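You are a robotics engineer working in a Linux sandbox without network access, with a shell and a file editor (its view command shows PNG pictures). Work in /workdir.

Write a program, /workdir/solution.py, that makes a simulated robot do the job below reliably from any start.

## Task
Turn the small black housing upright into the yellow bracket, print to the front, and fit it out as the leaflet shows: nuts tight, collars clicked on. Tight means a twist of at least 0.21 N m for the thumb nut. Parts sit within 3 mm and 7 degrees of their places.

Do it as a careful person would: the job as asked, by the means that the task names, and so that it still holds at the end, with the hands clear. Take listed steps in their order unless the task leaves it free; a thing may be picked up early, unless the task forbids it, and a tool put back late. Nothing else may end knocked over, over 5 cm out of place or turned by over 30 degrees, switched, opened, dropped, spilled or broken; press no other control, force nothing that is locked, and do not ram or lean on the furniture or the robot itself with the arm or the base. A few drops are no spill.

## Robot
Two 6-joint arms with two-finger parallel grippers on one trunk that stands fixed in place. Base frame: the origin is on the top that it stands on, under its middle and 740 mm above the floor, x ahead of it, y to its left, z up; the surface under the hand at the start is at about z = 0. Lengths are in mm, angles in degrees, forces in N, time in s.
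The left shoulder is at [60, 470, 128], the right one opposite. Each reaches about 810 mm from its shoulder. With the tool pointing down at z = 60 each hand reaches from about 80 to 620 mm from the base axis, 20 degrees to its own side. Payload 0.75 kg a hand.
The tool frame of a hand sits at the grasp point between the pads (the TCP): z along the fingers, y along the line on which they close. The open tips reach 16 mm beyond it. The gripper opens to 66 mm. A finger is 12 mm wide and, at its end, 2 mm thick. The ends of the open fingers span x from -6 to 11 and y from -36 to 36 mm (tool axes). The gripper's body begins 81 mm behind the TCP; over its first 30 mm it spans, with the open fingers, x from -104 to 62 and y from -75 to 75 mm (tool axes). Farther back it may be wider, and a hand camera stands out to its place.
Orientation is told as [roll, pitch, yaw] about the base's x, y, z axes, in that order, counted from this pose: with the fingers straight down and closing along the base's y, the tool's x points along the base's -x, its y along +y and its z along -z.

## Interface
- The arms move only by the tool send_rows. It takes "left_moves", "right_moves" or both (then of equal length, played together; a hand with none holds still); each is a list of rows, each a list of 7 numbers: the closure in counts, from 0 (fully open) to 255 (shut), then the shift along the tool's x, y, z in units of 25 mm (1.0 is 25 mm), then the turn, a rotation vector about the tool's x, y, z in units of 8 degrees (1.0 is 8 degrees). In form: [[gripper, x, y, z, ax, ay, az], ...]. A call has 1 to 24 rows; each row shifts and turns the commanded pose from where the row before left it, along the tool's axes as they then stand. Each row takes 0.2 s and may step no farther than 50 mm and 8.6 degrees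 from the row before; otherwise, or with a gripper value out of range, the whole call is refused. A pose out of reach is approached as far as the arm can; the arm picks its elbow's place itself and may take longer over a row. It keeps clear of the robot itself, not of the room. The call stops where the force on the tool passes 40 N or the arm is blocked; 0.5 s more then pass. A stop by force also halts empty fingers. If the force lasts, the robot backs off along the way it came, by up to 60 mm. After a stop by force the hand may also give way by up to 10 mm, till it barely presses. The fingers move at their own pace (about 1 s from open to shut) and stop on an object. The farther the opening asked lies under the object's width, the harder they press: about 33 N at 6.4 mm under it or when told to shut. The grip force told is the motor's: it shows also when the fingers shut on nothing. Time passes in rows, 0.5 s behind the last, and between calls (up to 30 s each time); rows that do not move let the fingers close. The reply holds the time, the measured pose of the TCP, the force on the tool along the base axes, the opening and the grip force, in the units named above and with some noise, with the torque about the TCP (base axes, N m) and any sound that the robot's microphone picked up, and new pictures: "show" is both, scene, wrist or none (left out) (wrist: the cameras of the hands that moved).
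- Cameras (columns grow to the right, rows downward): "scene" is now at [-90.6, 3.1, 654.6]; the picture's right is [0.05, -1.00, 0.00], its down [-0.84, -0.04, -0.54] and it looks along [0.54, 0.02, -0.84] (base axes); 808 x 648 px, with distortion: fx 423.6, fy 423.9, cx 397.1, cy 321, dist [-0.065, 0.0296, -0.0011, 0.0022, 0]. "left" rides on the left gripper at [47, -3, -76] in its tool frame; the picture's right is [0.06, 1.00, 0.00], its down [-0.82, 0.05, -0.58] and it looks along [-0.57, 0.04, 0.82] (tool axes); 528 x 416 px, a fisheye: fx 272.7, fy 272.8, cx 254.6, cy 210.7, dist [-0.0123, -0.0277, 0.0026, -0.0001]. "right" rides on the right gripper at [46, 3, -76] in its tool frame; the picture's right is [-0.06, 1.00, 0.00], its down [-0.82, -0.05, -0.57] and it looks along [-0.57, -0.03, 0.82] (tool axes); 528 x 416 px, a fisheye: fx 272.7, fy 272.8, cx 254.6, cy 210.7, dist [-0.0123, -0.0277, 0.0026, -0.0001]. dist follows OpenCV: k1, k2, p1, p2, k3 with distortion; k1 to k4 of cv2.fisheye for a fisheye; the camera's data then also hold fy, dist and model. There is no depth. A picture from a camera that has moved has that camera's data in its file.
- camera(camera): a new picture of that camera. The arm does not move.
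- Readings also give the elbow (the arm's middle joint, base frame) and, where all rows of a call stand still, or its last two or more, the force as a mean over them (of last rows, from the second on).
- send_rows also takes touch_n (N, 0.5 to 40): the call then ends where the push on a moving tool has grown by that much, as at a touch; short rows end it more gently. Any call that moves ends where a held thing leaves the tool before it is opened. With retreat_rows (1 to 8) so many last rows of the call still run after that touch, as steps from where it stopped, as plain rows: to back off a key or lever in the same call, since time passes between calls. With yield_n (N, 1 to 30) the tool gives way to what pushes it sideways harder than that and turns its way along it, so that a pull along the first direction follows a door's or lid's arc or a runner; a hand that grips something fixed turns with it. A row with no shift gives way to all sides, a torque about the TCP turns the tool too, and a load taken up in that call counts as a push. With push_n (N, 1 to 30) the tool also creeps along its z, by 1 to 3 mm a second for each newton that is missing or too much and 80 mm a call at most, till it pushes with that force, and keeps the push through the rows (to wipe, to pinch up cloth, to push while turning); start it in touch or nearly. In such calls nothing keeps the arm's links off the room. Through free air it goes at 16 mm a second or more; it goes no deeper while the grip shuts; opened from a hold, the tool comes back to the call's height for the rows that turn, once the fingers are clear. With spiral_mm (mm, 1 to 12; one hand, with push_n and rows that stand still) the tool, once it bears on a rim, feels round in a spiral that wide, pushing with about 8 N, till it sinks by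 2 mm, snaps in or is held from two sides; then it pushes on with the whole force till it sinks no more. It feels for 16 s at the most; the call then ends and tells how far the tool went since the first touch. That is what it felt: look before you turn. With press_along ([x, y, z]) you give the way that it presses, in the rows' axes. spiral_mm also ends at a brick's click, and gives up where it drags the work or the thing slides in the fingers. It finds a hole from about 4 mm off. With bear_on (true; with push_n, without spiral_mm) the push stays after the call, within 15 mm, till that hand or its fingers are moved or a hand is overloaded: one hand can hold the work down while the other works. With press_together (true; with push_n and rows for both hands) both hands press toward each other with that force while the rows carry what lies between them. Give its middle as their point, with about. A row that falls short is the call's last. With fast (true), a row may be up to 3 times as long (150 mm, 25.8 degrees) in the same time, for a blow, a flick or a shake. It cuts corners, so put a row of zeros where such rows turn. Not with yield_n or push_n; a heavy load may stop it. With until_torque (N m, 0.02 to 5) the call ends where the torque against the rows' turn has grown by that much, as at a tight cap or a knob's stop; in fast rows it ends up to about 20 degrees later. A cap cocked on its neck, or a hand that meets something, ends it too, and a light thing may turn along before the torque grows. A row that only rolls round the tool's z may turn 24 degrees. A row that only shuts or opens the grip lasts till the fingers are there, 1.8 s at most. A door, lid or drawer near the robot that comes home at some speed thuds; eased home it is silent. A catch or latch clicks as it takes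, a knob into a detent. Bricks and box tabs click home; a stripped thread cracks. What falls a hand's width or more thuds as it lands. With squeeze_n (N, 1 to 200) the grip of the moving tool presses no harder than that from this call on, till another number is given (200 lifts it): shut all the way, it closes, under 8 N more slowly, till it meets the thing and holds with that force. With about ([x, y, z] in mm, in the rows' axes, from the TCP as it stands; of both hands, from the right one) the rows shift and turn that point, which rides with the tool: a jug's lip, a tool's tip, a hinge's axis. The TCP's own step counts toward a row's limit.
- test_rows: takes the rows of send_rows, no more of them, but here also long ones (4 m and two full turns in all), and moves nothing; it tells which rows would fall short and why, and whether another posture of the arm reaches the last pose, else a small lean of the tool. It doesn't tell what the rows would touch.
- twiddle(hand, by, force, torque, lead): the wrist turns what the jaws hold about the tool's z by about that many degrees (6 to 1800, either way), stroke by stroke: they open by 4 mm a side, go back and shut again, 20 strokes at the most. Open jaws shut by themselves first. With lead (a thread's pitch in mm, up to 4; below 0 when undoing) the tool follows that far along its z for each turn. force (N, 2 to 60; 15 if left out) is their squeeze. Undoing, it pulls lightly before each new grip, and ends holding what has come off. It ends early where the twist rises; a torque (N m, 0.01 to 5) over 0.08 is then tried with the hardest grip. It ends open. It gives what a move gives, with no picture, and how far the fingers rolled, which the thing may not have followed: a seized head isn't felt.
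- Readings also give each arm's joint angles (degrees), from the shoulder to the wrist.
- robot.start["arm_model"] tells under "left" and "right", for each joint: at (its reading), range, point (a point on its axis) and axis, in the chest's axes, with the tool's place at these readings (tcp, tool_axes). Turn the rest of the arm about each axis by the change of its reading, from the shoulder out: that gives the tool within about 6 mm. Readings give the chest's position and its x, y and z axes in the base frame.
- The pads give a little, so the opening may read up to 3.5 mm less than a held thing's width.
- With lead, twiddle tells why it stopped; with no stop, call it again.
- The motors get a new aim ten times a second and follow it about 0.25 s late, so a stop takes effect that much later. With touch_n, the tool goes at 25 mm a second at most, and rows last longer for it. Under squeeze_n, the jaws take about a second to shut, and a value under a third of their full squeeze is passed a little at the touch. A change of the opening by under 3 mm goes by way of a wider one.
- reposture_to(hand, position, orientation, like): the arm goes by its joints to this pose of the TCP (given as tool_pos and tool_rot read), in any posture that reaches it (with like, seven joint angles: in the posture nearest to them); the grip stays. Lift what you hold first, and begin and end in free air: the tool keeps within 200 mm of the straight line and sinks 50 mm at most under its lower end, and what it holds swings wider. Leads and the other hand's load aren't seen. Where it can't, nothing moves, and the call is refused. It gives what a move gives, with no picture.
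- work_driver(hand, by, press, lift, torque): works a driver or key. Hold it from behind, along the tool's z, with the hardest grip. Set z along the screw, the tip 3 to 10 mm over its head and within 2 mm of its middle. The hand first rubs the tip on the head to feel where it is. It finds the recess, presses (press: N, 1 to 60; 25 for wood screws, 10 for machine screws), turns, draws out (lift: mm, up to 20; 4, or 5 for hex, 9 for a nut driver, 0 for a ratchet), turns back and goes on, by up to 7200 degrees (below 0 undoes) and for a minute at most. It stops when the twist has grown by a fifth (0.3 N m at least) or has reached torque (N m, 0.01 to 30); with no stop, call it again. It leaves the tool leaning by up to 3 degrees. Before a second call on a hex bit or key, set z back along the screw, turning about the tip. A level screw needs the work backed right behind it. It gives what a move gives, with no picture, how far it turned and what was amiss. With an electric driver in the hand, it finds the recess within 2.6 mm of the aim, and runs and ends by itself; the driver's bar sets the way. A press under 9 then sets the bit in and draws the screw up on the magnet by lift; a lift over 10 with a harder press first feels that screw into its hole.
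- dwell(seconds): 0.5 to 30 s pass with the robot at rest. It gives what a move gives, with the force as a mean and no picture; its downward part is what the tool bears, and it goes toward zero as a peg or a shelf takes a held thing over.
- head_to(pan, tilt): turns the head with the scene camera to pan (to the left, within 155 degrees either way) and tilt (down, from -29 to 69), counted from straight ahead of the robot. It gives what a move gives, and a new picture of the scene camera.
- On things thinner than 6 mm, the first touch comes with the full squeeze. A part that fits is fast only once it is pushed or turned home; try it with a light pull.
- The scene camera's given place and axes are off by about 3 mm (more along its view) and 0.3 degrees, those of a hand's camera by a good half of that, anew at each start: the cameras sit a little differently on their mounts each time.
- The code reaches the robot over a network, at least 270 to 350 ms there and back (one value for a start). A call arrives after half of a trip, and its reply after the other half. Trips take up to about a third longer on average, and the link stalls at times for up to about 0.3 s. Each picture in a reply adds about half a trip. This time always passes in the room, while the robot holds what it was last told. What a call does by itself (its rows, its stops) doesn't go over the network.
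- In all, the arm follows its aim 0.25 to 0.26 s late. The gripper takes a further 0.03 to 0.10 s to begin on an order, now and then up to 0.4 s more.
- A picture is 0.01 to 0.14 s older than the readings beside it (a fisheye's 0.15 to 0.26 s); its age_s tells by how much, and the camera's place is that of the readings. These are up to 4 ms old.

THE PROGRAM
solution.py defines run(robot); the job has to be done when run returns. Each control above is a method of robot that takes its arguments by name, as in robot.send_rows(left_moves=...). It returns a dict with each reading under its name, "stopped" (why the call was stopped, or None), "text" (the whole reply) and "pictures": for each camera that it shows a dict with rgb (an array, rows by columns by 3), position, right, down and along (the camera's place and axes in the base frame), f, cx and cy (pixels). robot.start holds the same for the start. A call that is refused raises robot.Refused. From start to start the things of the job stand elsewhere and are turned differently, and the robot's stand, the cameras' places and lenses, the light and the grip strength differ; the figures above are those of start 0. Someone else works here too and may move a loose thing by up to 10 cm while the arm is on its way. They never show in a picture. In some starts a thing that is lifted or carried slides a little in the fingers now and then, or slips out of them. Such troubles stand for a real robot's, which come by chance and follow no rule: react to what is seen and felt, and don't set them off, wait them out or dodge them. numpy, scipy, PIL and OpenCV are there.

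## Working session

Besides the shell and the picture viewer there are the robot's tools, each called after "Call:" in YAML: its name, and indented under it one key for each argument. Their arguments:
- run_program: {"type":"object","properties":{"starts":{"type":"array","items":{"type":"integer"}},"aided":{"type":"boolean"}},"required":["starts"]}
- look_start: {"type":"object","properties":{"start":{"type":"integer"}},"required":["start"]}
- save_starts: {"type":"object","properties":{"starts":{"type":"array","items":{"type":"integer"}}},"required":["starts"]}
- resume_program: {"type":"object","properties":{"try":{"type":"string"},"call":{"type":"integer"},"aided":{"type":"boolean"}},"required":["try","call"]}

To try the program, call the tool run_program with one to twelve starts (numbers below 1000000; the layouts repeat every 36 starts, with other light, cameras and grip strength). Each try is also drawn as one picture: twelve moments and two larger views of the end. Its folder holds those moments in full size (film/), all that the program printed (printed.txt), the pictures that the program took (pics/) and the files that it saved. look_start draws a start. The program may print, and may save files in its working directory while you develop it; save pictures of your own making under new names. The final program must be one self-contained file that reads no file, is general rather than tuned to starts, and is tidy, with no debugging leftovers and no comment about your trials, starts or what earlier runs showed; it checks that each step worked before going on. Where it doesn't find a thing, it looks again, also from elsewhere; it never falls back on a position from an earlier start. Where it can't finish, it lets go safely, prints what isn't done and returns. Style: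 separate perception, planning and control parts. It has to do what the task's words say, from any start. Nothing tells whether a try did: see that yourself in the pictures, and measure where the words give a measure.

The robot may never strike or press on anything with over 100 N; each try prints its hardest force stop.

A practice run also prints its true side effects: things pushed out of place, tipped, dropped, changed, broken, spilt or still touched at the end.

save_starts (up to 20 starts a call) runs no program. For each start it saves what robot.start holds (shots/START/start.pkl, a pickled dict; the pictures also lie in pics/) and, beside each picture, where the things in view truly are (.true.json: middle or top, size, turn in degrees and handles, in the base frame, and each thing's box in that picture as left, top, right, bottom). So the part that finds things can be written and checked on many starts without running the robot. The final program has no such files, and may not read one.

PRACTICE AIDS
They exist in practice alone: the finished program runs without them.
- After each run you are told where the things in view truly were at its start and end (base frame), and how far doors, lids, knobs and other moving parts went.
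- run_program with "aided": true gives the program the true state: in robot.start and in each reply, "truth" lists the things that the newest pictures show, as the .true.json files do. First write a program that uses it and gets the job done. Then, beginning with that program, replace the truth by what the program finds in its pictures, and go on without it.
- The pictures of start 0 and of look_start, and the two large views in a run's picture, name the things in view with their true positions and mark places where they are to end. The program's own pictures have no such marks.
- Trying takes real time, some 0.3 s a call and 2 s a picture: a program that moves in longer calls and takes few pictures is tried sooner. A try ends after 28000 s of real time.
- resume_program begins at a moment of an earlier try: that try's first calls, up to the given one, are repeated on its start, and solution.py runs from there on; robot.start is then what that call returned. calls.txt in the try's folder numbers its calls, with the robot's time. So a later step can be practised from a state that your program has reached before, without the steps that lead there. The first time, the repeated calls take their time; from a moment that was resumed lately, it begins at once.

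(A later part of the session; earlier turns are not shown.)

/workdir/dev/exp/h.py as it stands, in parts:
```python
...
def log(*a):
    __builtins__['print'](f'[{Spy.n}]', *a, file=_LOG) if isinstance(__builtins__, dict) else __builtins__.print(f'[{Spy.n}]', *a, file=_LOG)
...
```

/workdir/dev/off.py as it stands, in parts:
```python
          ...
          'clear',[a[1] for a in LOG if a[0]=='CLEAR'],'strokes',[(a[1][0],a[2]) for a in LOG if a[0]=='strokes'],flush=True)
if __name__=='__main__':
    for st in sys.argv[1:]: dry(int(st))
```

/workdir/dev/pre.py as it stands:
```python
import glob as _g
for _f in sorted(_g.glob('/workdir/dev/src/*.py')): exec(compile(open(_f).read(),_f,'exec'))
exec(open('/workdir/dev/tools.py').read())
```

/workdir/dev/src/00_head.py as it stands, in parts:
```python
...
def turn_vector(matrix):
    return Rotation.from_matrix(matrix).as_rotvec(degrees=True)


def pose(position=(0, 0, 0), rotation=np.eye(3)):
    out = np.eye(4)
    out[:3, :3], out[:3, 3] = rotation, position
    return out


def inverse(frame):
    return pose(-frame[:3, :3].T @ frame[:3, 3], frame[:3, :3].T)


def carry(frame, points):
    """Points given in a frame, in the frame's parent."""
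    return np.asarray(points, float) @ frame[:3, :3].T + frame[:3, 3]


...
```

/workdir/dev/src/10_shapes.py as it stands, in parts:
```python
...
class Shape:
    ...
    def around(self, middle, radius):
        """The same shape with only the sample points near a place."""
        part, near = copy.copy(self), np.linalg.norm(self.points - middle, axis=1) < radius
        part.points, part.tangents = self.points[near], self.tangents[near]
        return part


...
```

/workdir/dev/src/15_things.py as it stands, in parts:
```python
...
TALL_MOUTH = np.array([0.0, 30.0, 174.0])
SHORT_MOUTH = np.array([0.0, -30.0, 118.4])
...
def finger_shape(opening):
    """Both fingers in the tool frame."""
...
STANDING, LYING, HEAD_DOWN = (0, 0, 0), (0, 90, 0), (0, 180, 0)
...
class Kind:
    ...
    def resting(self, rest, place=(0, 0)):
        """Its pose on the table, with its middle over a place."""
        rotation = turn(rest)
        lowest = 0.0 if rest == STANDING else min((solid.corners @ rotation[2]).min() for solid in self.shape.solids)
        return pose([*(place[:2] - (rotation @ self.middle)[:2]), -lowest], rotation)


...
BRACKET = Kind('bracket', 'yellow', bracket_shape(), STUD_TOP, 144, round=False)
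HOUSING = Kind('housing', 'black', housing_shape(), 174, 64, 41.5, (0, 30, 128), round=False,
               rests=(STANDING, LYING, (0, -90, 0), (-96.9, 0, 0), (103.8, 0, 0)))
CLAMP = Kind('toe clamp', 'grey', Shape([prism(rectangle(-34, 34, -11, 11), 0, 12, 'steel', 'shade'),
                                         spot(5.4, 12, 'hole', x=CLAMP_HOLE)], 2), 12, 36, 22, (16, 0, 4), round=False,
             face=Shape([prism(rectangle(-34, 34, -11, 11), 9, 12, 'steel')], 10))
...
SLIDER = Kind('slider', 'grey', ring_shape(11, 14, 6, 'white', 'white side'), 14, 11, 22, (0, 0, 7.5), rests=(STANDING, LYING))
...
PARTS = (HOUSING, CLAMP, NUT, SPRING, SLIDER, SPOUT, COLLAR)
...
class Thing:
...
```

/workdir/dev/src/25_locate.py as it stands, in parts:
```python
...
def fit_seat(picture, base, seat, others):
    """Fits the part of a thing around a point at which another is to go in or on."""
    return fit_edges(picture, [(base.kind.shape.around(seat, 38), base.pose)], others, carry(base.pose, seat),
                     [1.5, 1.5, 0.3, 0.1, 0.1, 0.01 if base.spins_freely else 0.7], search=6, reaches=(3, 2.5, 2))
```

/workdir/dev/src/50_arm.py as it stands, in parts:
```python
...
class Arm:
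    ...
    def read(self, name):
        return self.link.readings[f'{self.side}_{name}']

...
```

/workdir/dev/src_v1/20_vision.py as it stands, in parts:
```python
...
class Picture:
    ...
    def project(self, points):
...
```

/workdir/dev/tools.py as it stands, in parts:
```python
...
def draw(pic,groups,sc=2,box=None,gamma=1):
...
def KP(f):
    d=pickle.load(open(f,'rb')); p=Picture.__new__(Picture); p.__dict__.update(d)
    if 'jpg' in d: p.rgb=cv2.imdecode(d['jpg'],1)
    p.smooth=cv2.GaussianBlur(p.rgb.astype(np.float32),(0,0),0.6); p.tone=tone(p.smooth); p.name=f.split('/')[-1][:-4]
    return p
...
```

Call:
run_program:
  starts: [98,73,74,75]

```text
start 98: the program ran to its end; ended at 894 s after 358 calls; force stops 0; side effects: none; picture: runs/025_start98/film.png
truly, at the start (base frame, mm): small black housing middle [109.0, 273.0, 19.0], turned -74.0 degrees; green spring middle [257.0, -78.0, 23.0], turned 163.0 degrees; white slider middle [299.0, 66.0, 7.0], turned -87.0 degrees; toe clamp middle [-85.0, -270.0, 6.0], turned -50.0 degrees; grey hose spout middle [273.0, -28.0, 25.0], turned -34.0 degrees; toe clamp middle [-91.0, -22.0, 6.0], turned 45.0 degrees; grey hose spout middle [250.0, -320.0, 25.0], turned 9.0 degrees; thumb nut middle [169.0, -207.0, 8.0], turned -95.0 degrees; orange collar middle [228.0, -215.0, 10.0], turned 70.0 degrees; thumb nut middle [119.0, -352.0, 8.0], turned -56.0 degrees; orange collar middle [342.0, -318.0, 10.0], turned 101.0 degrees; leaflet middle [467.0, 4.0, 133.0], turned -88.0 degrees
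truly, at the end (base frame, mm): small black housing middle [155.0, 0.0, 99.0], turned -90.0 degrees; green spring middle [257.0, -78.0, 23.0], turned 163.0 degrees; white slider middle [299.0, 66.0, 7.0], turned -87.0 degrees; toe clamp middle [-85.0, -270.0, 6.0], turned -50.0 degrees; grey hose spout middle [273.0, -28.0, 25.0], turned -34.0 degrees; toe clamp middle [-91.0, -22.0, 6.0], turned 45.0 degrees; grey hose spout middle [250.0, -320.0, 25.0], turned 9.0 degrees; thumb nut middle [169.0, -207.0, 8.0], turned -95.0 degrees; orange collar middle [228.0, -215.0, 10.0], turned 70.0 degrees; thumb nut middle [119.0, -352.0, 8.0], turned -56.0 degrees; orange collar middle [342.0, -318.0, 10.0], turned 101.0 degrees
Could not fit the right toe clamp: a toe clamp is not to be seen.
Could not fit the right toe clamp: a toe clamp is not to be seen.
Could not fit the right toe clamp: a toe clamp is not to be seen.
Could not fit the right toe clamp: a toe clamp is not to be seen.
Could not fit the right toe clamp: a toe clamp is not to be seen.
Could not fit the right toe clamp: a toe clamp is not to be seen.
Could not fit the right toe clamp: a toe clamp is not to be seen.
Not done: fit the right toe clamp, fit the left toe clamp, fit the right thumb nut, tighten the right thumb nut, fit the left thumb nut, tighten the left thumb nut, fit the spring, fit the slider, fit the short spout, fit the tall spout, fit the short collar, fit the tall collar.

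start 73: the program ran to its end; ended at 1385 s after 702 calls; force stops 0; side effects: none; picture: runs/025_start73/film.png
truly, at the start (base frame, mm): small black housing middle [164.0, 273.0, 19.0], turned -107.0 degrees; green spring middle [40.0, 87.0, 23.0], turned 24.0 degrees; white slider middle [247.0, 388.0, 7.0], turned -81.0 degrees; toe clamp middle [200.0, -433.0, 6.0], turned 23.0 degrees; grey hose spout middle [338.0, -138.0, 25.0], turned 146.0 degrees; toe clamp middle [167.0, -192.0, 6.0], turned 2.0 degrees; grey hose spout middle [334.0, -32.0, 25.0], turned -55.0 degrees; thumb nut middle [54.0, -326.0, 8.0], turned -40.0 degrees; orange collar middle [301.0, -219.0, 10.0], turned 94.0 degrees; thumb nut middle [99.0, -251.0, 8.0], turned -102.0 degrees; orange collar middle [380.0, -356.0, 10.0], turned 33.0 degrees; leaflet middle [495.0, 42.0, 133.0], turned -86.0 degrees
truly, at the end (base frame, mm): small black housing middle [205.0, 0.0, 99.0], turned -90.0 degrees; green spring middle [206.0, 30.0, 135.0], turned 3.0 degrees; white slider middle [206.0, 30.0, 164.0], turned -132.0 degrees; toe clamp middle [205.0, 87.0, 66.0], turned 90.0 degrees; grey hose spout middle [205.0, -30.0, 142.0], turned 175.0 degrees; toe clamp middle [204.0, -87.0, 66.0], turned -90.0 degrees; grey hose spout middle [205.0, 30.0, 197.0], turned -38.0 degrees; thumb nut middle [205.0, 105.0, 80.0], turned 87.0 degrees; orange collar middle [205.0, -30.0, 129.0], turned 124.0 degrees; thumb nut middle [205.0, -105.0, 80.0], turned -151.0 degrees; orange collar middle [205.0, 30.0, 184.0], turned 96.0 degrees
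Could not fit the right thumb nut: the thumb nut is not where it was.
Could not fit the spring: the spring has shifted too far in the fingers.
The cable guide is assembled.

start 74: the program ran to its end; ended at 1218 s after 616 calls; force stops 0; side effects: none; picture: runs/025_start74/film.png
truly, at the start (base frame, mm): small black housing middle [366.0, 197.0, 19.0], turned -104.0 degrees; green spring middle [367.0, 346.0, 23.0], turned -147.0 degrees; white slider middle [414.0, 321.0, 7.0], turned -152.0 degrees; toe clamp middle [465.0, -112.0, 6.0], turned 115.0 degrees; grey hose spout middle [377.0, -326.0, 25.0], turned 126.0 degrees; toe clamp middle [436.0, -18.0, 6.0], turned -142.0 degrees; grey hose spout middle [60.0, -116.0, 25.0], turned -38.0 degrees; thumb nut middle [147.0, -377.0, 8.0], turned -175.0 degrees; orange collar middle [464.0, -354.0, 10.0], turned -89.0 degrees; thumb nut middle [243.0, -347.0, 8.0], turned 145.0 degrees; orange collar middle [351.0, -403.0, 10.0], turned -104.0 degrees; leaflet middle [658.0, 23.0, 133.0], turned -88.0 degrees
truly, at the end (base frame, mm): small black housing middle [305.0, -50.0, 99.0], turned -90.0 degrees; green spring middle [305.0, -20.0, 135.0], turned -40.0 degrees; white slider middle [305.0, -20.0, 164.0], turned 156.0 degrees; toe clamp middle [305.0, -138.0, 66.0], turned -90.0 degrees; grey hose spout middle [305.0, -19.0, 197.0], turned 156.0 degrees; toe clamp middle [305.0, 36.0, 66.0], turned 91.0 degrees; grey hose spout middle [305.0, -79.0, 142.0], turned -54.0 degrees; thumb nut middle [305.0, 55.0, 80.0], turned -90.0 degrees; orange collar middle [305.0, -80.0, 129.0], turned -45.0 degrees; thumb nut middle [305.0, -155.0, 80.0], turned 157.0 degrees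; orange collar middle [305.0, -20.0, 184.0], turned -60.0 degrees
Could not fit the right toe clamp: the fingers did not get hold of the toe clamp.
Could not tighten the left thumb nut: the fingers are not round it.
The cable guide is assembled.

start 75: the program ran to its end; ended at 897 s after 438 calls; force stops 0; side effects: none; picture: runs/025_start75/film.png
truly, at the start (base frame, mm): small black housing middle [247.0, 251.0, 19.0], turned -81.0 degrees; green spring middle [389.0, 38.0, 23.0], turned -15.0 degrees; white slider middle [182.0, -74.0, 7.0], turned 171.0 degrees; toe clamp middle [5.0, -102.0, 6.0], turned -51.0 degrees; grey hose spout middle [400.0, -310.0, 25.0], turned -180.0 degrees; toe clamp middle [387.0, -13.0, 6.0], turned 16.0 degrees; grey hose spout middle [88.0, -81.0, 25.0], turned 84.0 degrees; thumb nut middle [265.0, -223.0, 8.0], turned -111.0 degrees; orange collar middle [327.0, -221.0, 10.0], turned -70.0 degrees; thumb nut middle [220.0, -311.0, 8.0], turned -104.0 degrees; orange collar middle [286.0, -384.0, 10.0], turned -116.0 degrees; leaflet middle [574.0, -57.0, 133.0], turned -98.0 degrees
truly, at the end (base frame, mm): small black housing middle [255.0, 0.0, 99.0], turned -90.0 degrees; green spring middle [256.0, 30.0, 135.0], turned 1.0 degrees; white slider middle [182.0, -74.0, 7.0], turned 171.0 degrees; toe clamp middle [256.0, -86.0, 66.0], turned -90.0 degrees; grey hose spout middle [400.0, -310.0, 25.0], turned -180.0 degrees; toe clamp middle [255.0, 86.0, 66.0], turned 91.0 degrees; grey hose spout middle [88.0, -81.0, 25.0], turned 84.0 degrees; thumb nut middle [255.0, 105.0, 80.0], turned -55.0 degrees; orange collar middle [327.0, -221.0, 10.0], turned -70.0 degrees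; thumb nut middle [255.0, -105.0, 80.0], turned -107.0 degrees; orange collar middle [286.0, -384.0, 10.0], turned -116.0 degrees
Could not fit the slider: the slider is not where it was.
Could not fit the slider: no slider can be reached.
Could not fit the slider: no slider can be reached.
Could not fit the slider: no slider can be reached.
Could not fit the slider: no slider can be reached.
Could not fit the slider: no slider can be reached.
Could not fit the slider: no slider can be reached.
Not done: fit the slider, fit the short spout, fit the tall spout, fit the short collar, fit the tall collar.
```

```bash
cd /workdir/dev; cat > lg.sh <<'E'
#!/bin/bash
# lg.sh run from to : compact log
awk -v a=$2 -v b=$3 '{n=substr($1,2)+0; if (n>=a && n<=b) print}' /workdir/runs/$1/log.txt | grep -v -E "${4:-XXXX}" | sed -E 's/array\(//g; s/\)//g; s/  +/ /g; s/([0-9]\.[0-9])[0-9]{3,}/\1/g; s/\[ /[/g' | cut -c1-${5:-200}
E
chmod +x lg.sh; grep -E "SEARCH|TASK|TROUBLE|edges|silh" /workdir/runs/025_start98/log.txt | head -40 | cut -c1-150; ./lg.sh 025_start98 29 60 "localise" | head -40
```

```text
[0] TASK find the bracket t 0.0 cpu 1
[4] TASK calibrate the left arm t 12.3 cpu 9
[16] TASK calibrate the right arm t 35.3 cpu 11
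[29] TASK take stock t 62.1 cpu 15
[31] SEARCH [-20.  60.  10.]
[34] SEARCH [-20. -60.  10.]
[38] SEARCH [ 460. -220.   10.]
[41] SEARCH [480. 240.  10.]
[45] SEARCH [580.   0.  10.]
[45] SEARCH [580. 120.  10.]
[45] SEARCH [ 600. -120.   10.]
[45] SEARCH [140. 280.  10.]
[48] SEARCH [300. -20.  10.]
[51] SEARCH [-100.  140.   10.]
[54]    silhouettes [0.01]
[54]    edges []
[54] SEARCH [ 580. -240.   10.]
[58] SEARCH [ 260. -220.   10.]
[61] TASK fit the housing t 143.9 cpu 26
[66]    edges [(0.82, 284, array([-1.7,  0. ,  0.9,  0.2, -0. , -0.6]))]
[88]    edges [(0.61, 321, array([ 1.4,  2.3,  0.7, -0.1, -0. ,  0.1]))]
[119] TASK fit the right toe clamp t 287.9 cpu 82
[121] SEARCH [220.   0.  10.]
[124] SEARCH [-20.  60.  10.]
[127] SEARCH [-20. -60.  10.]
[131] SEARCH [ 460. -220.   10.]
[134] SEARCH [480. 240.  10.]
[138] SEARCH [580.   0.  10.]
[138] SEARCH [580. 120.  10.]
[138] SEARCH [ 600. -120.   10.]
[138] SEARCH [-100.  140.   10.]
[141] SEARCH [ 580. -240.   10.]
[145] SEARCH [ 260. -220.   10.]
[148] SEARCH [-120. -120.   10.]
[151] TROUBLE fit the right toe clamp a toe clamp is not to be seen
[155] SEARCH [220.   0.  10.]
[158] SEARCH [-20.  60.  10.]
[161] SEARCH [-20. -60.  10.]
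[165] SEARCH [ 460. -220.   10.]
[168] SEARCH [480. 240.  10.]
[29] calibrate right [47.8 2.9 -77.4] 0.99 365 [0.2 -0.4 1. 0.1 -0.1 -0. ]
[29] TASK take stock t 62.1 cpu 15
[31] SURVEY ousing[109. 273.]L collar[343. -319.] collar[228. -216.] mb nut[118. -352.] mb nut[169. -207.] spring[257. -78.] spout[273. -27.] clamp[-85. -270.] spout[251. -320.] slider[302. 66.] [373.
[31] SEARCH [-20. 60. 10.]
[34] SEARCH [-20. -60. 10.]
[38] SEARCH [460. -220. 10.]
[41] SEARCH [480. 240. 10.]
[45] SEARCH [580. 0. 10.]
[45] SEARCH [580. 120. 10.]
[45] SEARCH [600. -120. 10.]
[45] SEARCH [140. 280. 10.]
[48] SEARCH [300. -20. 10.]
[51] SEARCH [-100. 140. 10.]
[54] patch [225.3 300.8] toe clamp 0.67
[54] silhouettes [0.01]
[54] edges []
[54] SEARCH [580. -240. 10.]
[58] SEARCH [260. -220. 10.]
```

```bash
cd /workdir/dev; grep -E "TASK|TROUBLE" /workdir/runs/025_start75/log.txt | tail -12; n=$(grep "TASK fit the slider" /workdir/runs/025_start75/log.txt | sed -E 's/\[([0-9]+).*/\1/'); ./lg.sh 025_start75 $n 1000 | head -30
```

```text
[202] TASK tighten the right thumb nut t 403.8 cpu 110
[250] TASK fit the left thumb nut t 512.7 cpu 112
[300] TASK tighten the left thumb nut t 611.8 cpu 134
[387] TASK fit the spring t 789.7 cpu 136
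[422] TASK fit the slider t 851.5 cpu 150
[428] TROUBLE fit the slider the slider is not where it was
[433] TROUBLE fit the slider no slider can be reached
[434] TROUBLE fit the slider no slider can be reached
[435] TROUBLE fit the slider no slider can be reached
[436] TROUBLE fit the slider no slider can be reached
[437] TROUBLE fit the slider no slider can be reached
[438] TROUBLE fit the slider no slider can be reached
[422] localise 0.94 165 [0.3 -0.2 0.4 0.1 -0.1 -0. ]
[422] confirm spring True
[422] TASK fit the slider t 851.5 cpu 150
[424] patch [-139.1 332.2] slider 0.36
[424] SURVEY collar[286. -385.] collar[328. -223.] spout[88. -81.] spout[400. -312.] slider[190. -78.] [484.1 -46.1]
[424] PLAN slider [190. -78.4 0. ] [('right', [180., 12., 0.], [253.9, 30.1, 178.5], 27]
[428] localise 0.76 118 [0.4 -0.8 0.3 0.1 0.1 0.2]
[428] silhouettes [0.39]
[428] edges []
[428] TROUBLE fit the slider the slider is not where it was
[433] patch [186.7 -76. ] slider 0.67
[433] patch [-135.7 329.7] slider 0.36
[433] SURVEY collar[286. -385.] collar[328. -223.] spout[88. -81.] spout[400. -312.] slider[182. -75.]L [484.1 -44.6]
[433] TROUBLE fit the slider no slider can be reached
[434] SURVEY collar[286. -385.] collar[328. -223.] spout[88. -81.] spout[400. -312.] slider[182. -75.]L [484.1 -46.1]
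[434] TROUBLE fit the slider no slider can be reached
[435] SURVEY collar[286. -385.] collar[328. -223.] spout[88. -81.] spout[400. -312.] slider[182. -75.]L [484.1 -44.6]
[435] TROUBLE fit the slider no slider can be reached
[436] SURVEY collar[286. -385.] collar[328. -223.] spout[88. -81.] spout[400. -312.] slider[182. -75.]L [484.1 -46.1]
[436] TROUBLE fit the slider no slider can be reached
[437] SURVEY collar[286. -385.] collar[328. -223.] spout[88. -81.] spout[400. -312.] slider[182. -75.]L [484.1 -44.6]
[437] TROUBLE fit the slider no slider can be reached
[438] SURVEY collar[286. -385.] collar[328. -223.] spout[88. -81.] spout[400. -312.] slider[182. -75.]L [484.1 -46.1]
[438] TROUBLE fit the slider no slider can be reached
[438] END cpu 171
```

```bash
cd /workdir/dev; cat > t42.py <<'E'
exec(open('pre.py').read())
def log(*a): print(*a)
ims=[]
for n in ('025_start98/k0034_search','025_start98/k0038_search','025_start98/k0148_search','025_start75/k0428_measure'):
    p=KP(f'/workdir/runs/{n}.pkl')
    b=[(CLAMP.shape,CLAMP.resting((0,0,45),np.array([-91,-22.])))] if '98' in n else [(SLIDER.shape,SLIDER.resting(STANDING,np.array([182,-74.])))]
    ims.append(draw(p,[(b,[(finger_shape(p.w),p.tool)])],sc=1.2,gamma=.7))
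p=KP('/workdir/runs/025_start75/k0424_scene.pkl'); ims.append(cv2.resize(p.rgb[280:488,330:594,::-1],ims[0].shape[1::-1],interpolation=cv2.INTER_CUBIC))
p=KP('/workdir/runs/025_start98/k0031_scene.pkl'); ims.append(cv2.resize(p.rgb[:,:,::-1],ims[0].shape[1::-1],interpolation=cv2.INTER_AREA))
cv2.imwrite('v.jpg',np.vstack([np.hstack(ims[:3]),np.hstack(ims[3:])]))
E
python3 t42.py
```

```text
(no output)
```

View /workdir/dev/v.jpg

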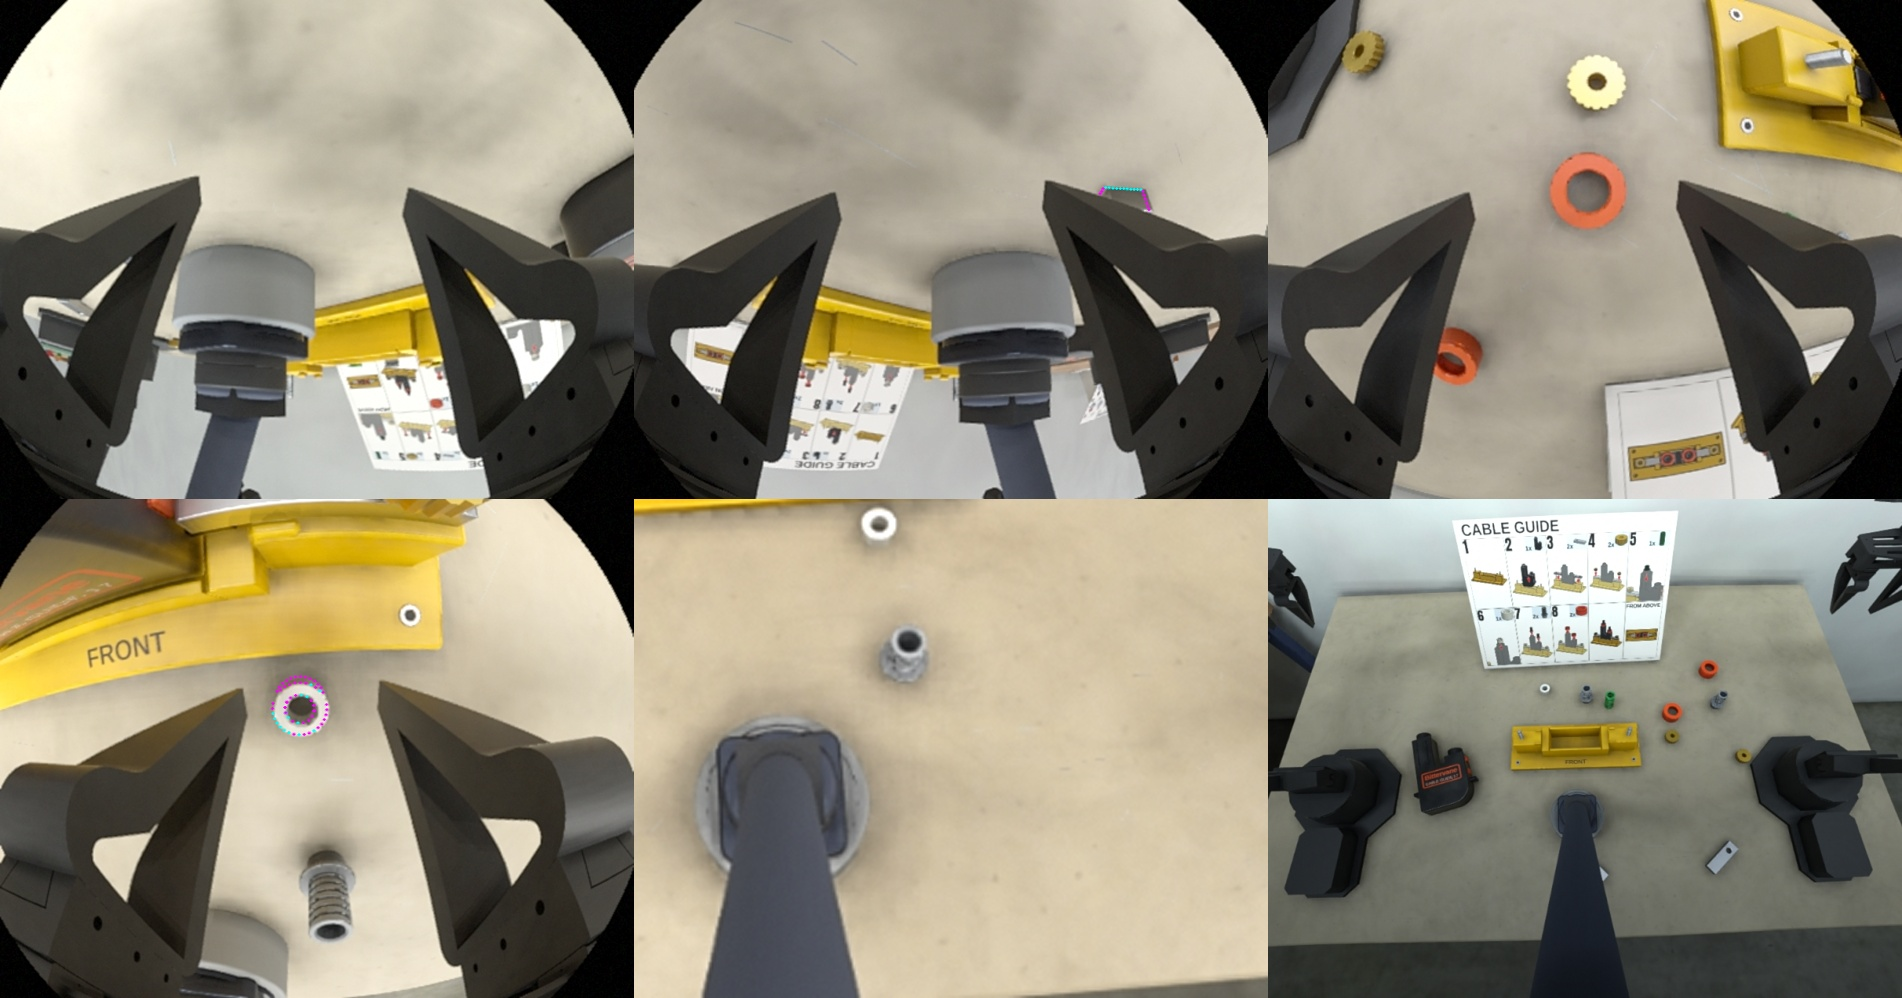

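```bash
cd /workdir/dev; for r in 025_start73 025_start74; do grep -E "TROUBLE|NOT IN|TIGHT|tight seen" /workdir/runs/$r/log.txt; done; for r in 025_start73 025_start74; do for n in $(grep "TROUBLE" /workdir/runs/$r/log.txt | sed -E 's/\[([0-9]+).*/\1/'); do echo == $r $n; ./lg.sh $r $((n-16)) $n "localise|patch|SURVEY" 170 | tail -17; done; done
```

```text
[181] TROUBLE fit the right thumb nut the thumb nut is not where it was
[263] TIGHT 0.48207297006584326 2196.2930501831715
[265] tight seen True
[396] TIGHT 0.32057873244766816 2284.207736219355
[398] tight seen True
[463] NOT IN spring
[474] TROUBLE fit the spring the spring has shifted too far in the fingers
[96] TROUBLE fit the right toe clamp the fingers did not get hold of the toe clamp
[264] TIGHT 0.3296848140034878 2181.543645529978
[266] tight seen True
[365] TROUBLE tighten the left thumb nut the fingers are not round it
[391] TIGHT 0.38146816589784305 212.42257537597783
[393] tight seen True
== 025_start73 181
[165] lower 22.6 [-0. 0.1 0.7] [1.3 2.6 0.5]
[165] feel 0 [-0. 0.1 23.4] F [1.1, -3.2, -1.3]
[166] lower 16.3 [-0.8 0.6 -1. ] [0.1 0.2 0.2]
[166] feel 0 [-0.8 0.6 15.4] F [-2.6, 3.1, -2.6]
[167] lower 7.3 [-0.1 0.3 -0.4] [0.1 0.2 -0.1]
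[167] feel 0 [-0.1 0.3 6.9] F [0.6, -0.5, 0.6]
[168] lower -1.0 [-0.5 -0.3 0.1] [-0. 0.3 0. ]
[168] feel 0 [-0.5 -0.3 -1. ] F [0.2, -0.4, 0.6]
[171] load 0.79 [0.2 0. -2.1] [-0.1 -0.5 0.3]
[171] home [-0.3 -1.1 0.5 -2. 0.3 0.1]
[176] in place 0.95 110 [0.9 -1.2 -0.6 -0. 0.1 0.1]
[176] confirm left toe clamp True
[176] TASK fit the right thumb nut t 391.3 cpu 120
[178] PLAN right thumb nut [98.3 -251.8 0. ] [('right', [75., 0., 0.], [204.8, -105.4, 80.1], 5]
[181] silhouettes [0.0]
[181] edges []
[181] TROUBLE fit the right thumb nut the thumb nut is not where it was
== 025_start73 474
[458] lower 27.3 [1.3 1.5 3. ] [-0.3 -0.2 -0.1]
[458] feel 12 [2.1 4.1 30.4] F [2.4, -4.5, 3.5]
[460] lower 28.6 [-0.4 0.2 0.5] [0.1 0.3 0.2]
[460] feel 13 [-2.8 -1.2 29.1] F [-0.2, 0.0, 3.1]
[461] lower 23.6 [0.5 -2.3 4.7] [-0.1 -0.2 0. ]
[461] feel 13 [-1.9 -3.6 28.3] F [1.5, -1.2, 9.2]
[463] NOT IN spring
[467] load 0.84 [0.3 -0.3 -3.5] [0.1 17.1 -0. ]
[470] load 0.82 [0.1 0.3 0. ] [-0.3 -2.2 0.1]
[470] seat 0.5 81 [-0.2 1.3 -0. -0. 0. -0. ]
[471] lower 50 [0.5 0.1 -2.4] [0.1 0.2 0.1]
[472] lower 44 [0.6 -0.7 -0.1] [0.2 0.2 0. ]
[474] load 0.79 [0.4 0.2 -0.1] [-0. -1.1 0. ]
[474] seat 0.48 67 [-0.1 0.6 -0.1 -0. 0. -0.1]
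[474] TROUBLE fit the spring the spring has shifted too far in the fingers
== 025_start74 96
[81] load 0.58 [0.5 -0.6 0. ] [-0.2 0.3 0.3]
[81] home [0.3 0. 1.4 2. -0.5 0.6]
[86] in place 0.62 279 [-0.4 0.2 0.5 0.2 -0.4 0.5]
[86] confirm housing True
[86] TASK fit the right toe clamp t 221.0 cpu 89
[88] PLAN right toe clamp [434.2 -17.1 0. ] [('right', [180., 0., 0.], [303.8, -136. , 60.6], 16]
[91] silhouettes [0.92]
[91] edges [(0.88, 133, [0.2, -0.8, 0.5, 0.1, -0.1, 0.7]]
[91] measure toe clamp [1.6 -0.7 0.5 0.1 -0.1 0.7]
[92] lower 12 [0.1 -1.1 -4.8] [0.3 0.6 0.2]
[93] lower 4 [0.5 -0.8 -2.9] [0.1 0.3 -0.3]
[94] lower 0 [-1. -0.6 -4.9] [-0.2 0.4 -0.2]
[95] lower 0 [-0.4 -1. -4.7] [0.2 0.3 0.1]
[96] closed 42.5 [0.3 0.6 4.8 0.3 -0.1 0.1]
[96] TROUBLE fit the right toe clamp the fingers did not get hold of the toe clamp
== 025_start74 365
[350] stroke 1559 78 [0.4 -0. 3.8] 28.8 0.06 [2.2, 0.4, 0.5]
[352] stroke 1637 78 [0.3 0. 3.8] 29.3 0.14 [1.0, 1.6, -0.1]
[354] stroke 1715 78 [0.7 0.1 4.5] 28.4 0.12 [4.7, -2.8, -0.2]
[356] stroke 1793 78 [0.5 0.1 4.7] 28.9 0.09 [2.4, -0.3, 1.4]
[358] stroke 1871 78 [0.2 -0.2 4.8] 28.6 0.11 [0.5, 2.4, 3.5]
[360] stroke 1949 78 [-0.3 -0.3 4.7] 28.7 0.06 [0.2, 3.0, 0.4]
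[362] stroke 2027 78 [0.1 -0.1 5. ] 28.2 0.02 [1.1, 1.8, 0.3]
[364] stroke 2105 78 [-4.4 -3.1 5.9] 27.5 -0.02 [-2.8, 2.6, 5.9]
[365] TROUBLE tighten the left thumb nut the fingers are not round it
```

```bash
cd /workdir/dev; ./lg.sh 025_start73 400 445 "localise|patch|SURVEY|^.{5,7} +lower [0-9.]{6}" 150 | head -50; echo; ./lg.sh 025_start74 296 393 "localise|patch|SURVEY" 150 | awk 'NR<8 || NR%3==0 || NR>36'
```

```text
[400] PLAN spring [39.4 86.5 0. ] [('left', [-90., -12., 0.], [204.4, 29. , 154. ], 20]
[403] silhouettes [0.89]
[403] edges [(0.74, 109, [0.3, 0.5, 0.1, 0.2, -0.1, 0. ]]
[403] measure spring [-0.9 0.6 0.1 0.2 -0.1 0. ]
[404] lower 12 [0.8 -1.1 1.3] [0.1 -0.5 -0.3]
[405] lower 4 [0.5 -0.4 0.2] [0.1 0.3 0.2]
[406] lower 0 [-0.9 0.3 -1.6] [-0.2 0.1 0.3]
[408] closed 19.8 [1.2 -0.6 1.8 -0.1 0.2 0.1]
[412] load 0.64 [-1. 0. -0.4] [-0.1 -2.1 0. ]
[412] seat 0.69 75 [1.6 1.9 -0.1 0. -0. -0.1]
[413] lower 50 [1.7 -0.3 -5.8] [0.1 0.7 -0.2]
[414] lower 44 [0.2 -1. -4.4] [0.1 0.5 0.2]
[416] load 0.72 [-1. -0.1 -0.4] [-0.1 -2. 0. ]
[416] seat 0.56 68 [1.6 2.8 -0.2 0. -0. 0.2]
[417] lower 39 [-0.9 0.3 0.4] [0.1 0. 0.1]
[418] lower 35 [-0.1 -0.8 1.8] [-0. -0.3 0. ]
[419] feel 0 [0.5 0.2 31.5] F [1.8, -4.1, 2.2]
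[420] feel 0 [0.6 0.2 31.3] F [2.2, -5.2, 6.1]
[422] feel 1 [-0.2 -0.7 31.3] F [0.4, 0.0, 6.9]
[424] feel 2 [0.2 0.5 33.1] F [2.3, -5.6, 2.7]
[425] feel 2 [-0.7 -0.1 31.2] F [2.2, -3.7, 0.9]
[426] feel 2 [-0.9 -0.2 31. ] F [1.8, -5.8, 5.2]
[428] feel 3 [0.5 -1.7 31.2] F [0.6, -1.6, 6.2]
[429] feel 3 [0.3 -3.7 30.3] F [-0.4, 0.7, 9.4]
[431] feel 4 [1. 2.4 31.1] F [2.3, -5.2, 2.1]
[432] feel 4 [0.9 2.2 30.6] F [2.6, -5.0, 4.8]
[434] feel 5 [-1.5 -1.7 30.7] F [-0.5, -1.8, 2.1]
[435] feel 5 [-1.8 -3.7 29.6] F [1.5, -4.0, 10.4]
[437] feel 6 [3.3 -2.6 31.1] F [-1.0, 1.1, 5.3]
[438] feel 6 [2.9 -2.8 31. ] F [0.0, -0.6, 9.6]
[440] feel 7 [0.2 0.9 34.5] F [2.0, -5.8, 2.0]
[441] feel 7 [0.1 0.6 31.3] F [2.6, -4.4, 1.0]
[442] feel 7 [0. 0. 30.4] F [1.4, -4.7, 5.1]
[444] feel 8 [-1.1 -3.4 31.9] F [1.1, -0.6, 2.2]
[445] feel 8 [-0.9 -5. 29.4] F [-0.4, -0.5, 6.6]

[296] load 0.98 [-1. -0.2 0.4] [-0. 0.5 -0.1]
[296] home [1. -0.2 -0.1 -0.3 0.3 -0.1]
[301] in place 0.9 61 [-1. -0.8 0. 0.1 -0.1 0. ]
[301] confirm left thumb nut True
[301] TASK tighten the left thumb nut t 657.8 cpu 179
[301] strokes left 78.0 [114.2 6.4 2.8]
[307] lower 12 [1.1 0.7 -0.1] [0.1 -0.4 -0. ]
[309] lower 0 [-0.5 -0.6 1.3] [1.2 1.1 0.1]
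[316] stroke 233 78 [1.2 -0.3 1.2] 28.7 0.13 [5.8, -6.4, -1.8]
[322] stroke 467 78 [1.7 0.2 1.4] 29.5 0.17 [7.1, -5.8, -1.4]
[328] stroke 701 78 [0.4 -0.6 2.1] 28.9 0.06 [4.5, -3.4, 0.1]
[334] stroke 935 78 [1.2 0.3 2.5] 29.6 0.12 [4.7, -4.6, -0.1]
[340] stroke 1169 78 [0.5 -0.2 3.6] 28.8 0.12 [4.3, -4.0, 1.7]
[346] stroke 1403 78 [0.6 -0. 3.3] 29.0 0.11 [2.8, -0.8, 0.3]
[352] stroke 1637 78 [0.3 0. 3.8] 29.3 0.14 [1.0, 1.6, -0.1]
[358] stroke 1871 78 [0.2 -0.2 4.8] 28.6 0.11 [0.5, 2.4, 3.5]
[364] stroke 2105 78 [-4.4 -3.1 5.9] 27.5 -0.02 [-2.8, 2.6, 5.9]
[365] TROUBLE tighten the left thumb nut the fingers are not round it
[368] strokes left 78.0 [114.2 6.4 2.8]
[372] lower 12 [2. 0.4 0.3] [0.2 -0.4 0. ]
[373] lower 5 [-0.3 1.1 -2.3] [0. 0.1 0.2]
[374] lower 0 [-1.1 1. -2. ] [-0.4 -0.2 0.1]
[377] stroke 77 77 [2.3 1.1 -1.9] 28.9 0.14 [6.7, -5.1, -0.1]
[379] stroke 155 78 [1.8 0.8 -1. ] 29.0 0.11 [3.3, -3.3, 0.4]
[381] ! stopped in row 5 (left hand: the torque grew by the amount asked; the commanded pose is now the measured one
[381] stroke 212 58 [1.1 1.4 -1.4] 28.2 -0.14 [-0.7, 2.0, 0.4]
[384] tighten 0.21 28.5
[385] tighten 0.2 28.5
[386] tighten 0.27 28.5
[387] tighten 0.29 28.4
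[388] tighten 0.38 28.4
[391] TIGHT 0.3 212.4
[393] in place 0.83 53 [0.9 -0.2 0.1 0.1 0.1 -0. ]
[393] tight seen True
[393] TASK fit the spring t 857.2 cpu 185
```

```bash
cd /workdir/dev; cat > t43.py <<'E'
exec(open('pre.py').read())
KINDS={k.name:k for k in PARTS}
def ov(p,sc=1.2,box=None):
    own=[(finger_shape(p.w),p.tool)]; me=[(KINDS[p.kind].shape,p.thing)] if hasattr(p,'kind') else []
    fx=[(BRACKET.shape,p.B)]+[(KINDS[k].shape,f) for k,f in getattr(p,'fitted',[])]
    im=draw(p,([(me,own+fx)] if me else [])+[(fx,own+me)],sc=sc,gamma=.7,box=box)
    cv2.putText(im,p.name,(5,18),0,.6,(255,255,255),2); return im
if __name__=='__main__':
    ims=[]
    for a in sys.argv[1:]:
        if '_' in a: run=a; continue
        p=KP(sorted(glob.glob(f'/workdir/runs/{run}/k{int(a):04d}*'))[0])
        ims.append(ov(p) if p.fisheye else cv2.resize(p.rgb[:,:,::-1],(634,499),interpolation=cv2.INTER_AREA))
    while len(ims)%3 and len(ims)>3: ims.append(0*ims[0])
    cv2.imwrite('v.jpg',np.vstack([np.hstack(ims[i:i+3]) for i in range(0,len(ims),3)]))
E
ls /workdir/runs/025_start73 | grep -E "k04[0-7]"; python3 t43.py 025_start73 412 416 467 2>&1 | tail -1
```

```text
k0400_scene.pkl
k0403_measure.pkl
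k0412_load.pkl
k0416_load.pkl
k0467_load.pkl
k0470_load.pkl
k0474_load.pkl
k0477_load.pkl
```

```bash
cd /workdir/dev; grep -n "seat" /workdir/runs/025_start7[345]/log.txt | cut -d/ -f4- | cut -c1-100; python3 t43.py 025_start73 412 416 470 474 025_start74 91 393
```

```text
025_start73/log.txt:347:[412] seat 0.69 75 [ 1.6  1.9 -0.1  0.  -0.  -0.1]
025_start73/log.txt:352:[416] seat 0.56 68 [ 1.6  2.8 -0.2  0.  -0.   0.2]
025_start73/log.txt:420:[470] seat 0.5 81 [-0.2  1.3 -0.  -0.   0.  -0. ]
025_start73/log.txt:425:[474] seat 0.48 67 [-0.1  0.6 -0.1 -0.   0.  -0.1]
025_start73/log.txt:444:[499] seat 0.69 70 [ 0.2  1.7  0.1  0.  -0.   0.1]
025_start73/log.txt:449:[503] seat 0.53 38 [ 1.4  0.3 -0.   0.  -0.  -0.1]
025_start73/log.txt:480:[532] seat 0.43 60 [ 0.   1.9 -0.  -0.  -0.  -0.1]
025_start73/log.txt:485:[536] seat 0.61 44 [-0.5  2.   0.1  0.  -0.  -0.3]
025_start73/log.txt:511:[567] seat 0.48 45 [-0.5 -0.4 -0.   0.   0.  -0.1]
025_start73/log.txt:516:[571] seat 0.68 36 [ 1.1 -0.4 -0.1  0.  -0.  -0.1]
025_start73/log.txt:545:[604] seat 0.65 52 [-0.9  0.6  0.1 -0.  -0.   0.3]
025_start73/log.txt:550:[608] seat 0.56 38 [-0.5 -0.8  0.1  0.  -0.   0.6]
025_start73/log.txt:577:[638] seat 0.71 60 [-0.2  0.  -0.   0.  -0.   0. ]
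025_start73/log.txt:582:[642] seat 0.58 32 [-0.1  0.1 -0.   0.  -0.   0. ]
025_start73/log.txt:618:[674] seat 0.67 38 [-0.1  0.8 -0.   0.  -0.  -0. ]
025_start73/log.txt:623:[678] seat 0.59 31 [ 0.3  0.4  0.   0.  -0.  -0. ]
025_start74/log.txt:340:[407] seat 0.72 21 [-0.   1.2 -0.   0.  -0.  -0.1]
025_start74/log.txt:345:[411] seat 0.71 20 [-0.1  1.3  0.   0.  -0.   0.1]
025_start74/log.txt:382:[444] seat 0.49 39 [ 0.3  0.6  0.  -0.   0.   0. ]
025_start74/log.txt:387:[448] seat 0.59 37 [ 0.2  0.9  0.  -0.  -0.   0.1]
025_start74/log.txt:416:[483] seat 0.65 60 [-0.6 -0.9 -0.1  0.  -0.   0. ]
025_start74/log.txt:421:[487] seat 0.74 47 [ 1.2 -1.7 -0.  -0.  -0.   0.1]
025_start74/log.txt:449:[519] seat 0.39 53 [-1.2 -0.4  0.  -0.   0.  -0.2]
025_start74/log.txt:454:[523] seat 0.39 43 [-1.2 -1.   0.  -0.   0.  -0.4]
025_start74/log.txt:482:[554] seat 0.68 71 [-1.   0.3 -0.   0.  -0.   0. ]
025_start74/log.txt:487:[558] seat 0.61 34 [-0.7  0.1 -0.   0.   0.  -0. ]
025_start74/log.txt:525:[590] seat 0.57 38 [-0.1  0.1 -0.   0.  -0.   0. ]
025_start74/log.txt:530:[594] seat 0.64 30 [ 0.  -0.1  0.   0.  -0.   0. ]
025_start75/log.txt:348:[402] seat 0.7 46 [-0.3  0.3  0.  -0.   0.  -0.1]
025_start75/log.txt:353:[406] seat 0.59 41 [-0.3  0.4  0.1  0.  -0.  -0. ]
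```

View /workdir/dev/v.jpg

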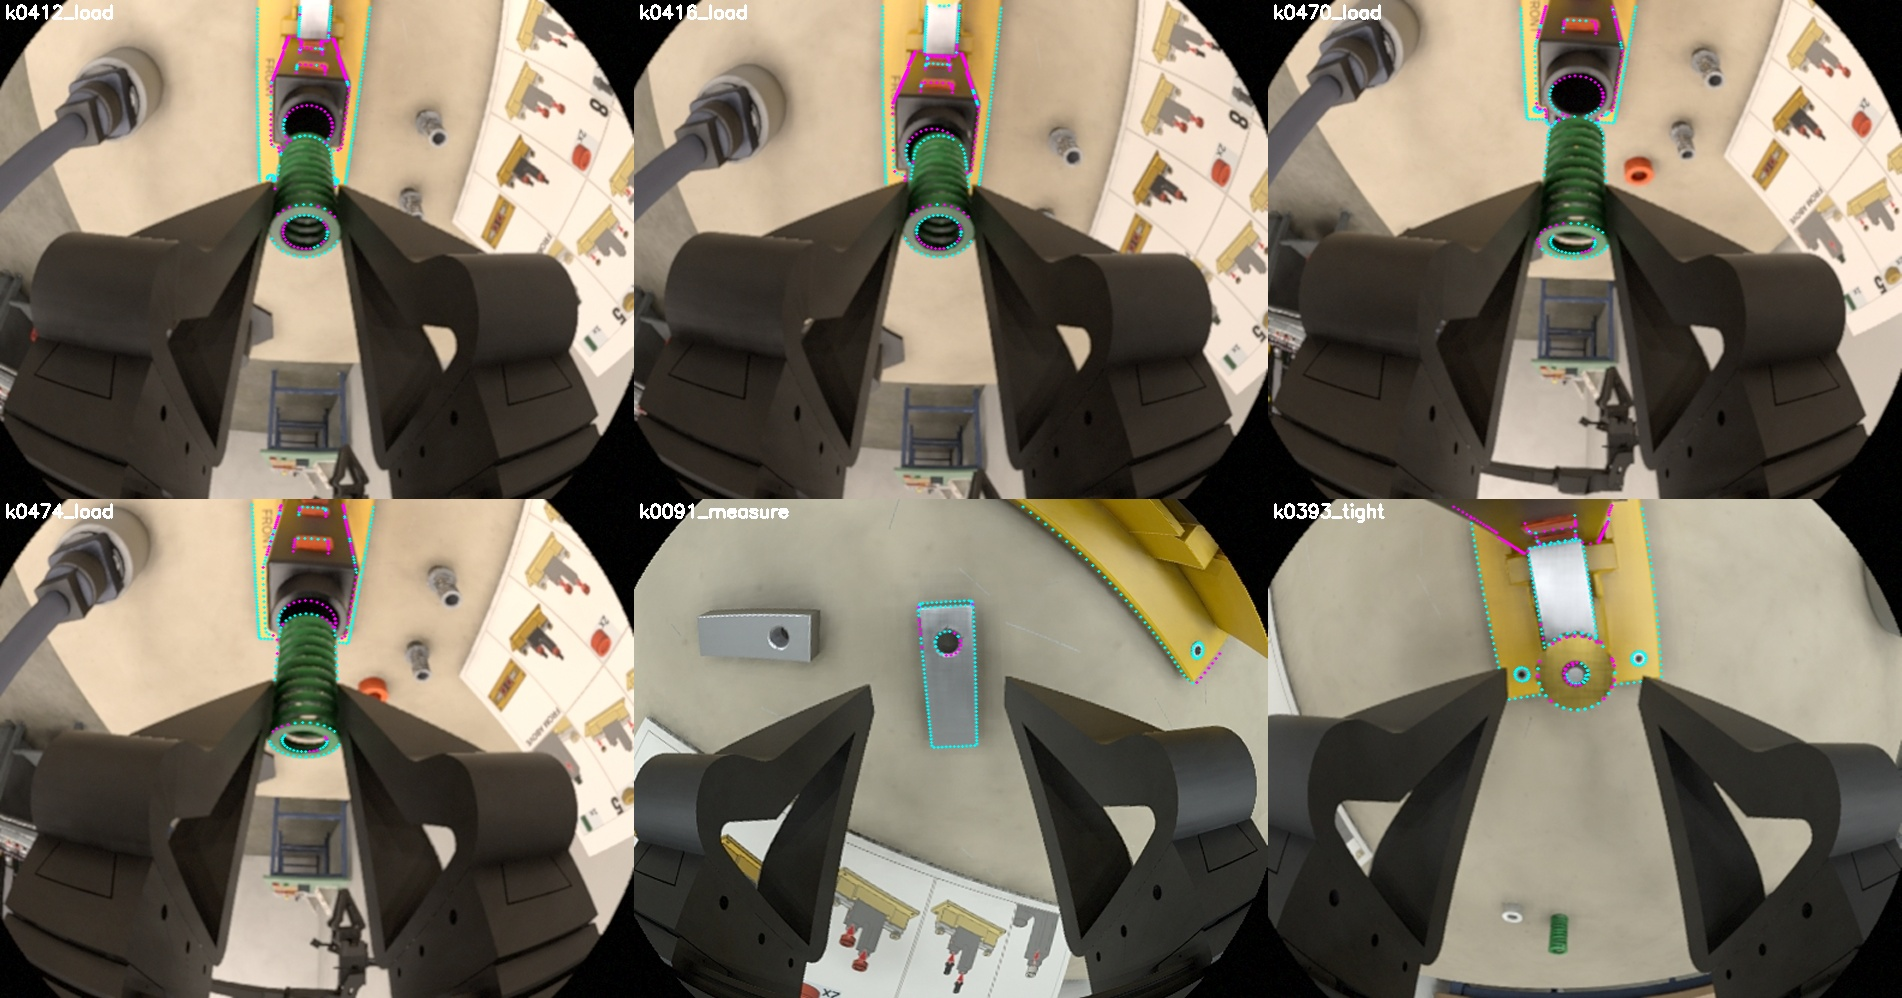

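```bash
cd /workdir/dev; cat > t44.py <<'E'
exec(open('t43.py').read().split("if __name__")[0])
def log(*a): pass
ims=[]
for a in sys.argv[1:]:
    if '_' in a: run=a; continue
    p=KP(sorted(glob.glob(f'/workdir/runs/{run}/k{int(a[:-1]):04d}*'))[0]); m=TALL_MOUTH if a[-1]=='t' else SHORT_MOUTH
    own=[(finger_shape(p.w),p.tool),(KINDS[p.kind].shape,p.thing)]
    H=Thing(HOUSING,p.fitted[0][1]); oth=own+[(BRACKET.shape,p.B)]+[(KINDS[k].shape,f) for k,f in p.fitted[1:]]
    f=fit_seat(p,H,m,oth); print(a,round(f.score,2),f.count,f.step, (inverse(p.B)@H.pose)[:3,3],turn_vector(H.pose[:3,:3]))
    c=p.project(carry(H.pose,m)).round(); c=np.clip(c,[55,55],[470,360])
    box=(c[0]-55,c[1]-55,c[0]+55,c[1]+55)
    ims.append(np.vstack([draw(p,[],sc=4,box=box,gamma=.55),draw(p,[([(HOUSING.shape.around(m,38),f.motion@H.pose)],oth),(own[1:],own[:1])],sc=4,box=box,gamma=.55)]))
cv2.imwrite('v.jpg',np.hstack(ims))
E
python3 t44.py 025_start73 412t 416t 474t 025_start74 523t
```

```text
412t 0.69 75 [ 1.64  1.92 -0.15  0.   -0.02 -0.12] [-0.43 -0.64 12.  ] [-0.    0.   -0.01]
416t 0.56 68 [ 1.57  2.79 -0.17  0.01 -0.    0.16] [-0.43 -0.64 12.  ] [-0.    0.   -0.01]
474t 0.48 67 [-0.09  0.61 -0.08 -0.    0.01 -0.07] [-0.43 -0.64 12.  ] [-0.    0.   -0.01]
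523t 0.39 43 [-1.23 -1.05  0.01 -0.    0.01 -0.41] [-0.36  0.16 12.  ] [0.   0.   0.13]
```

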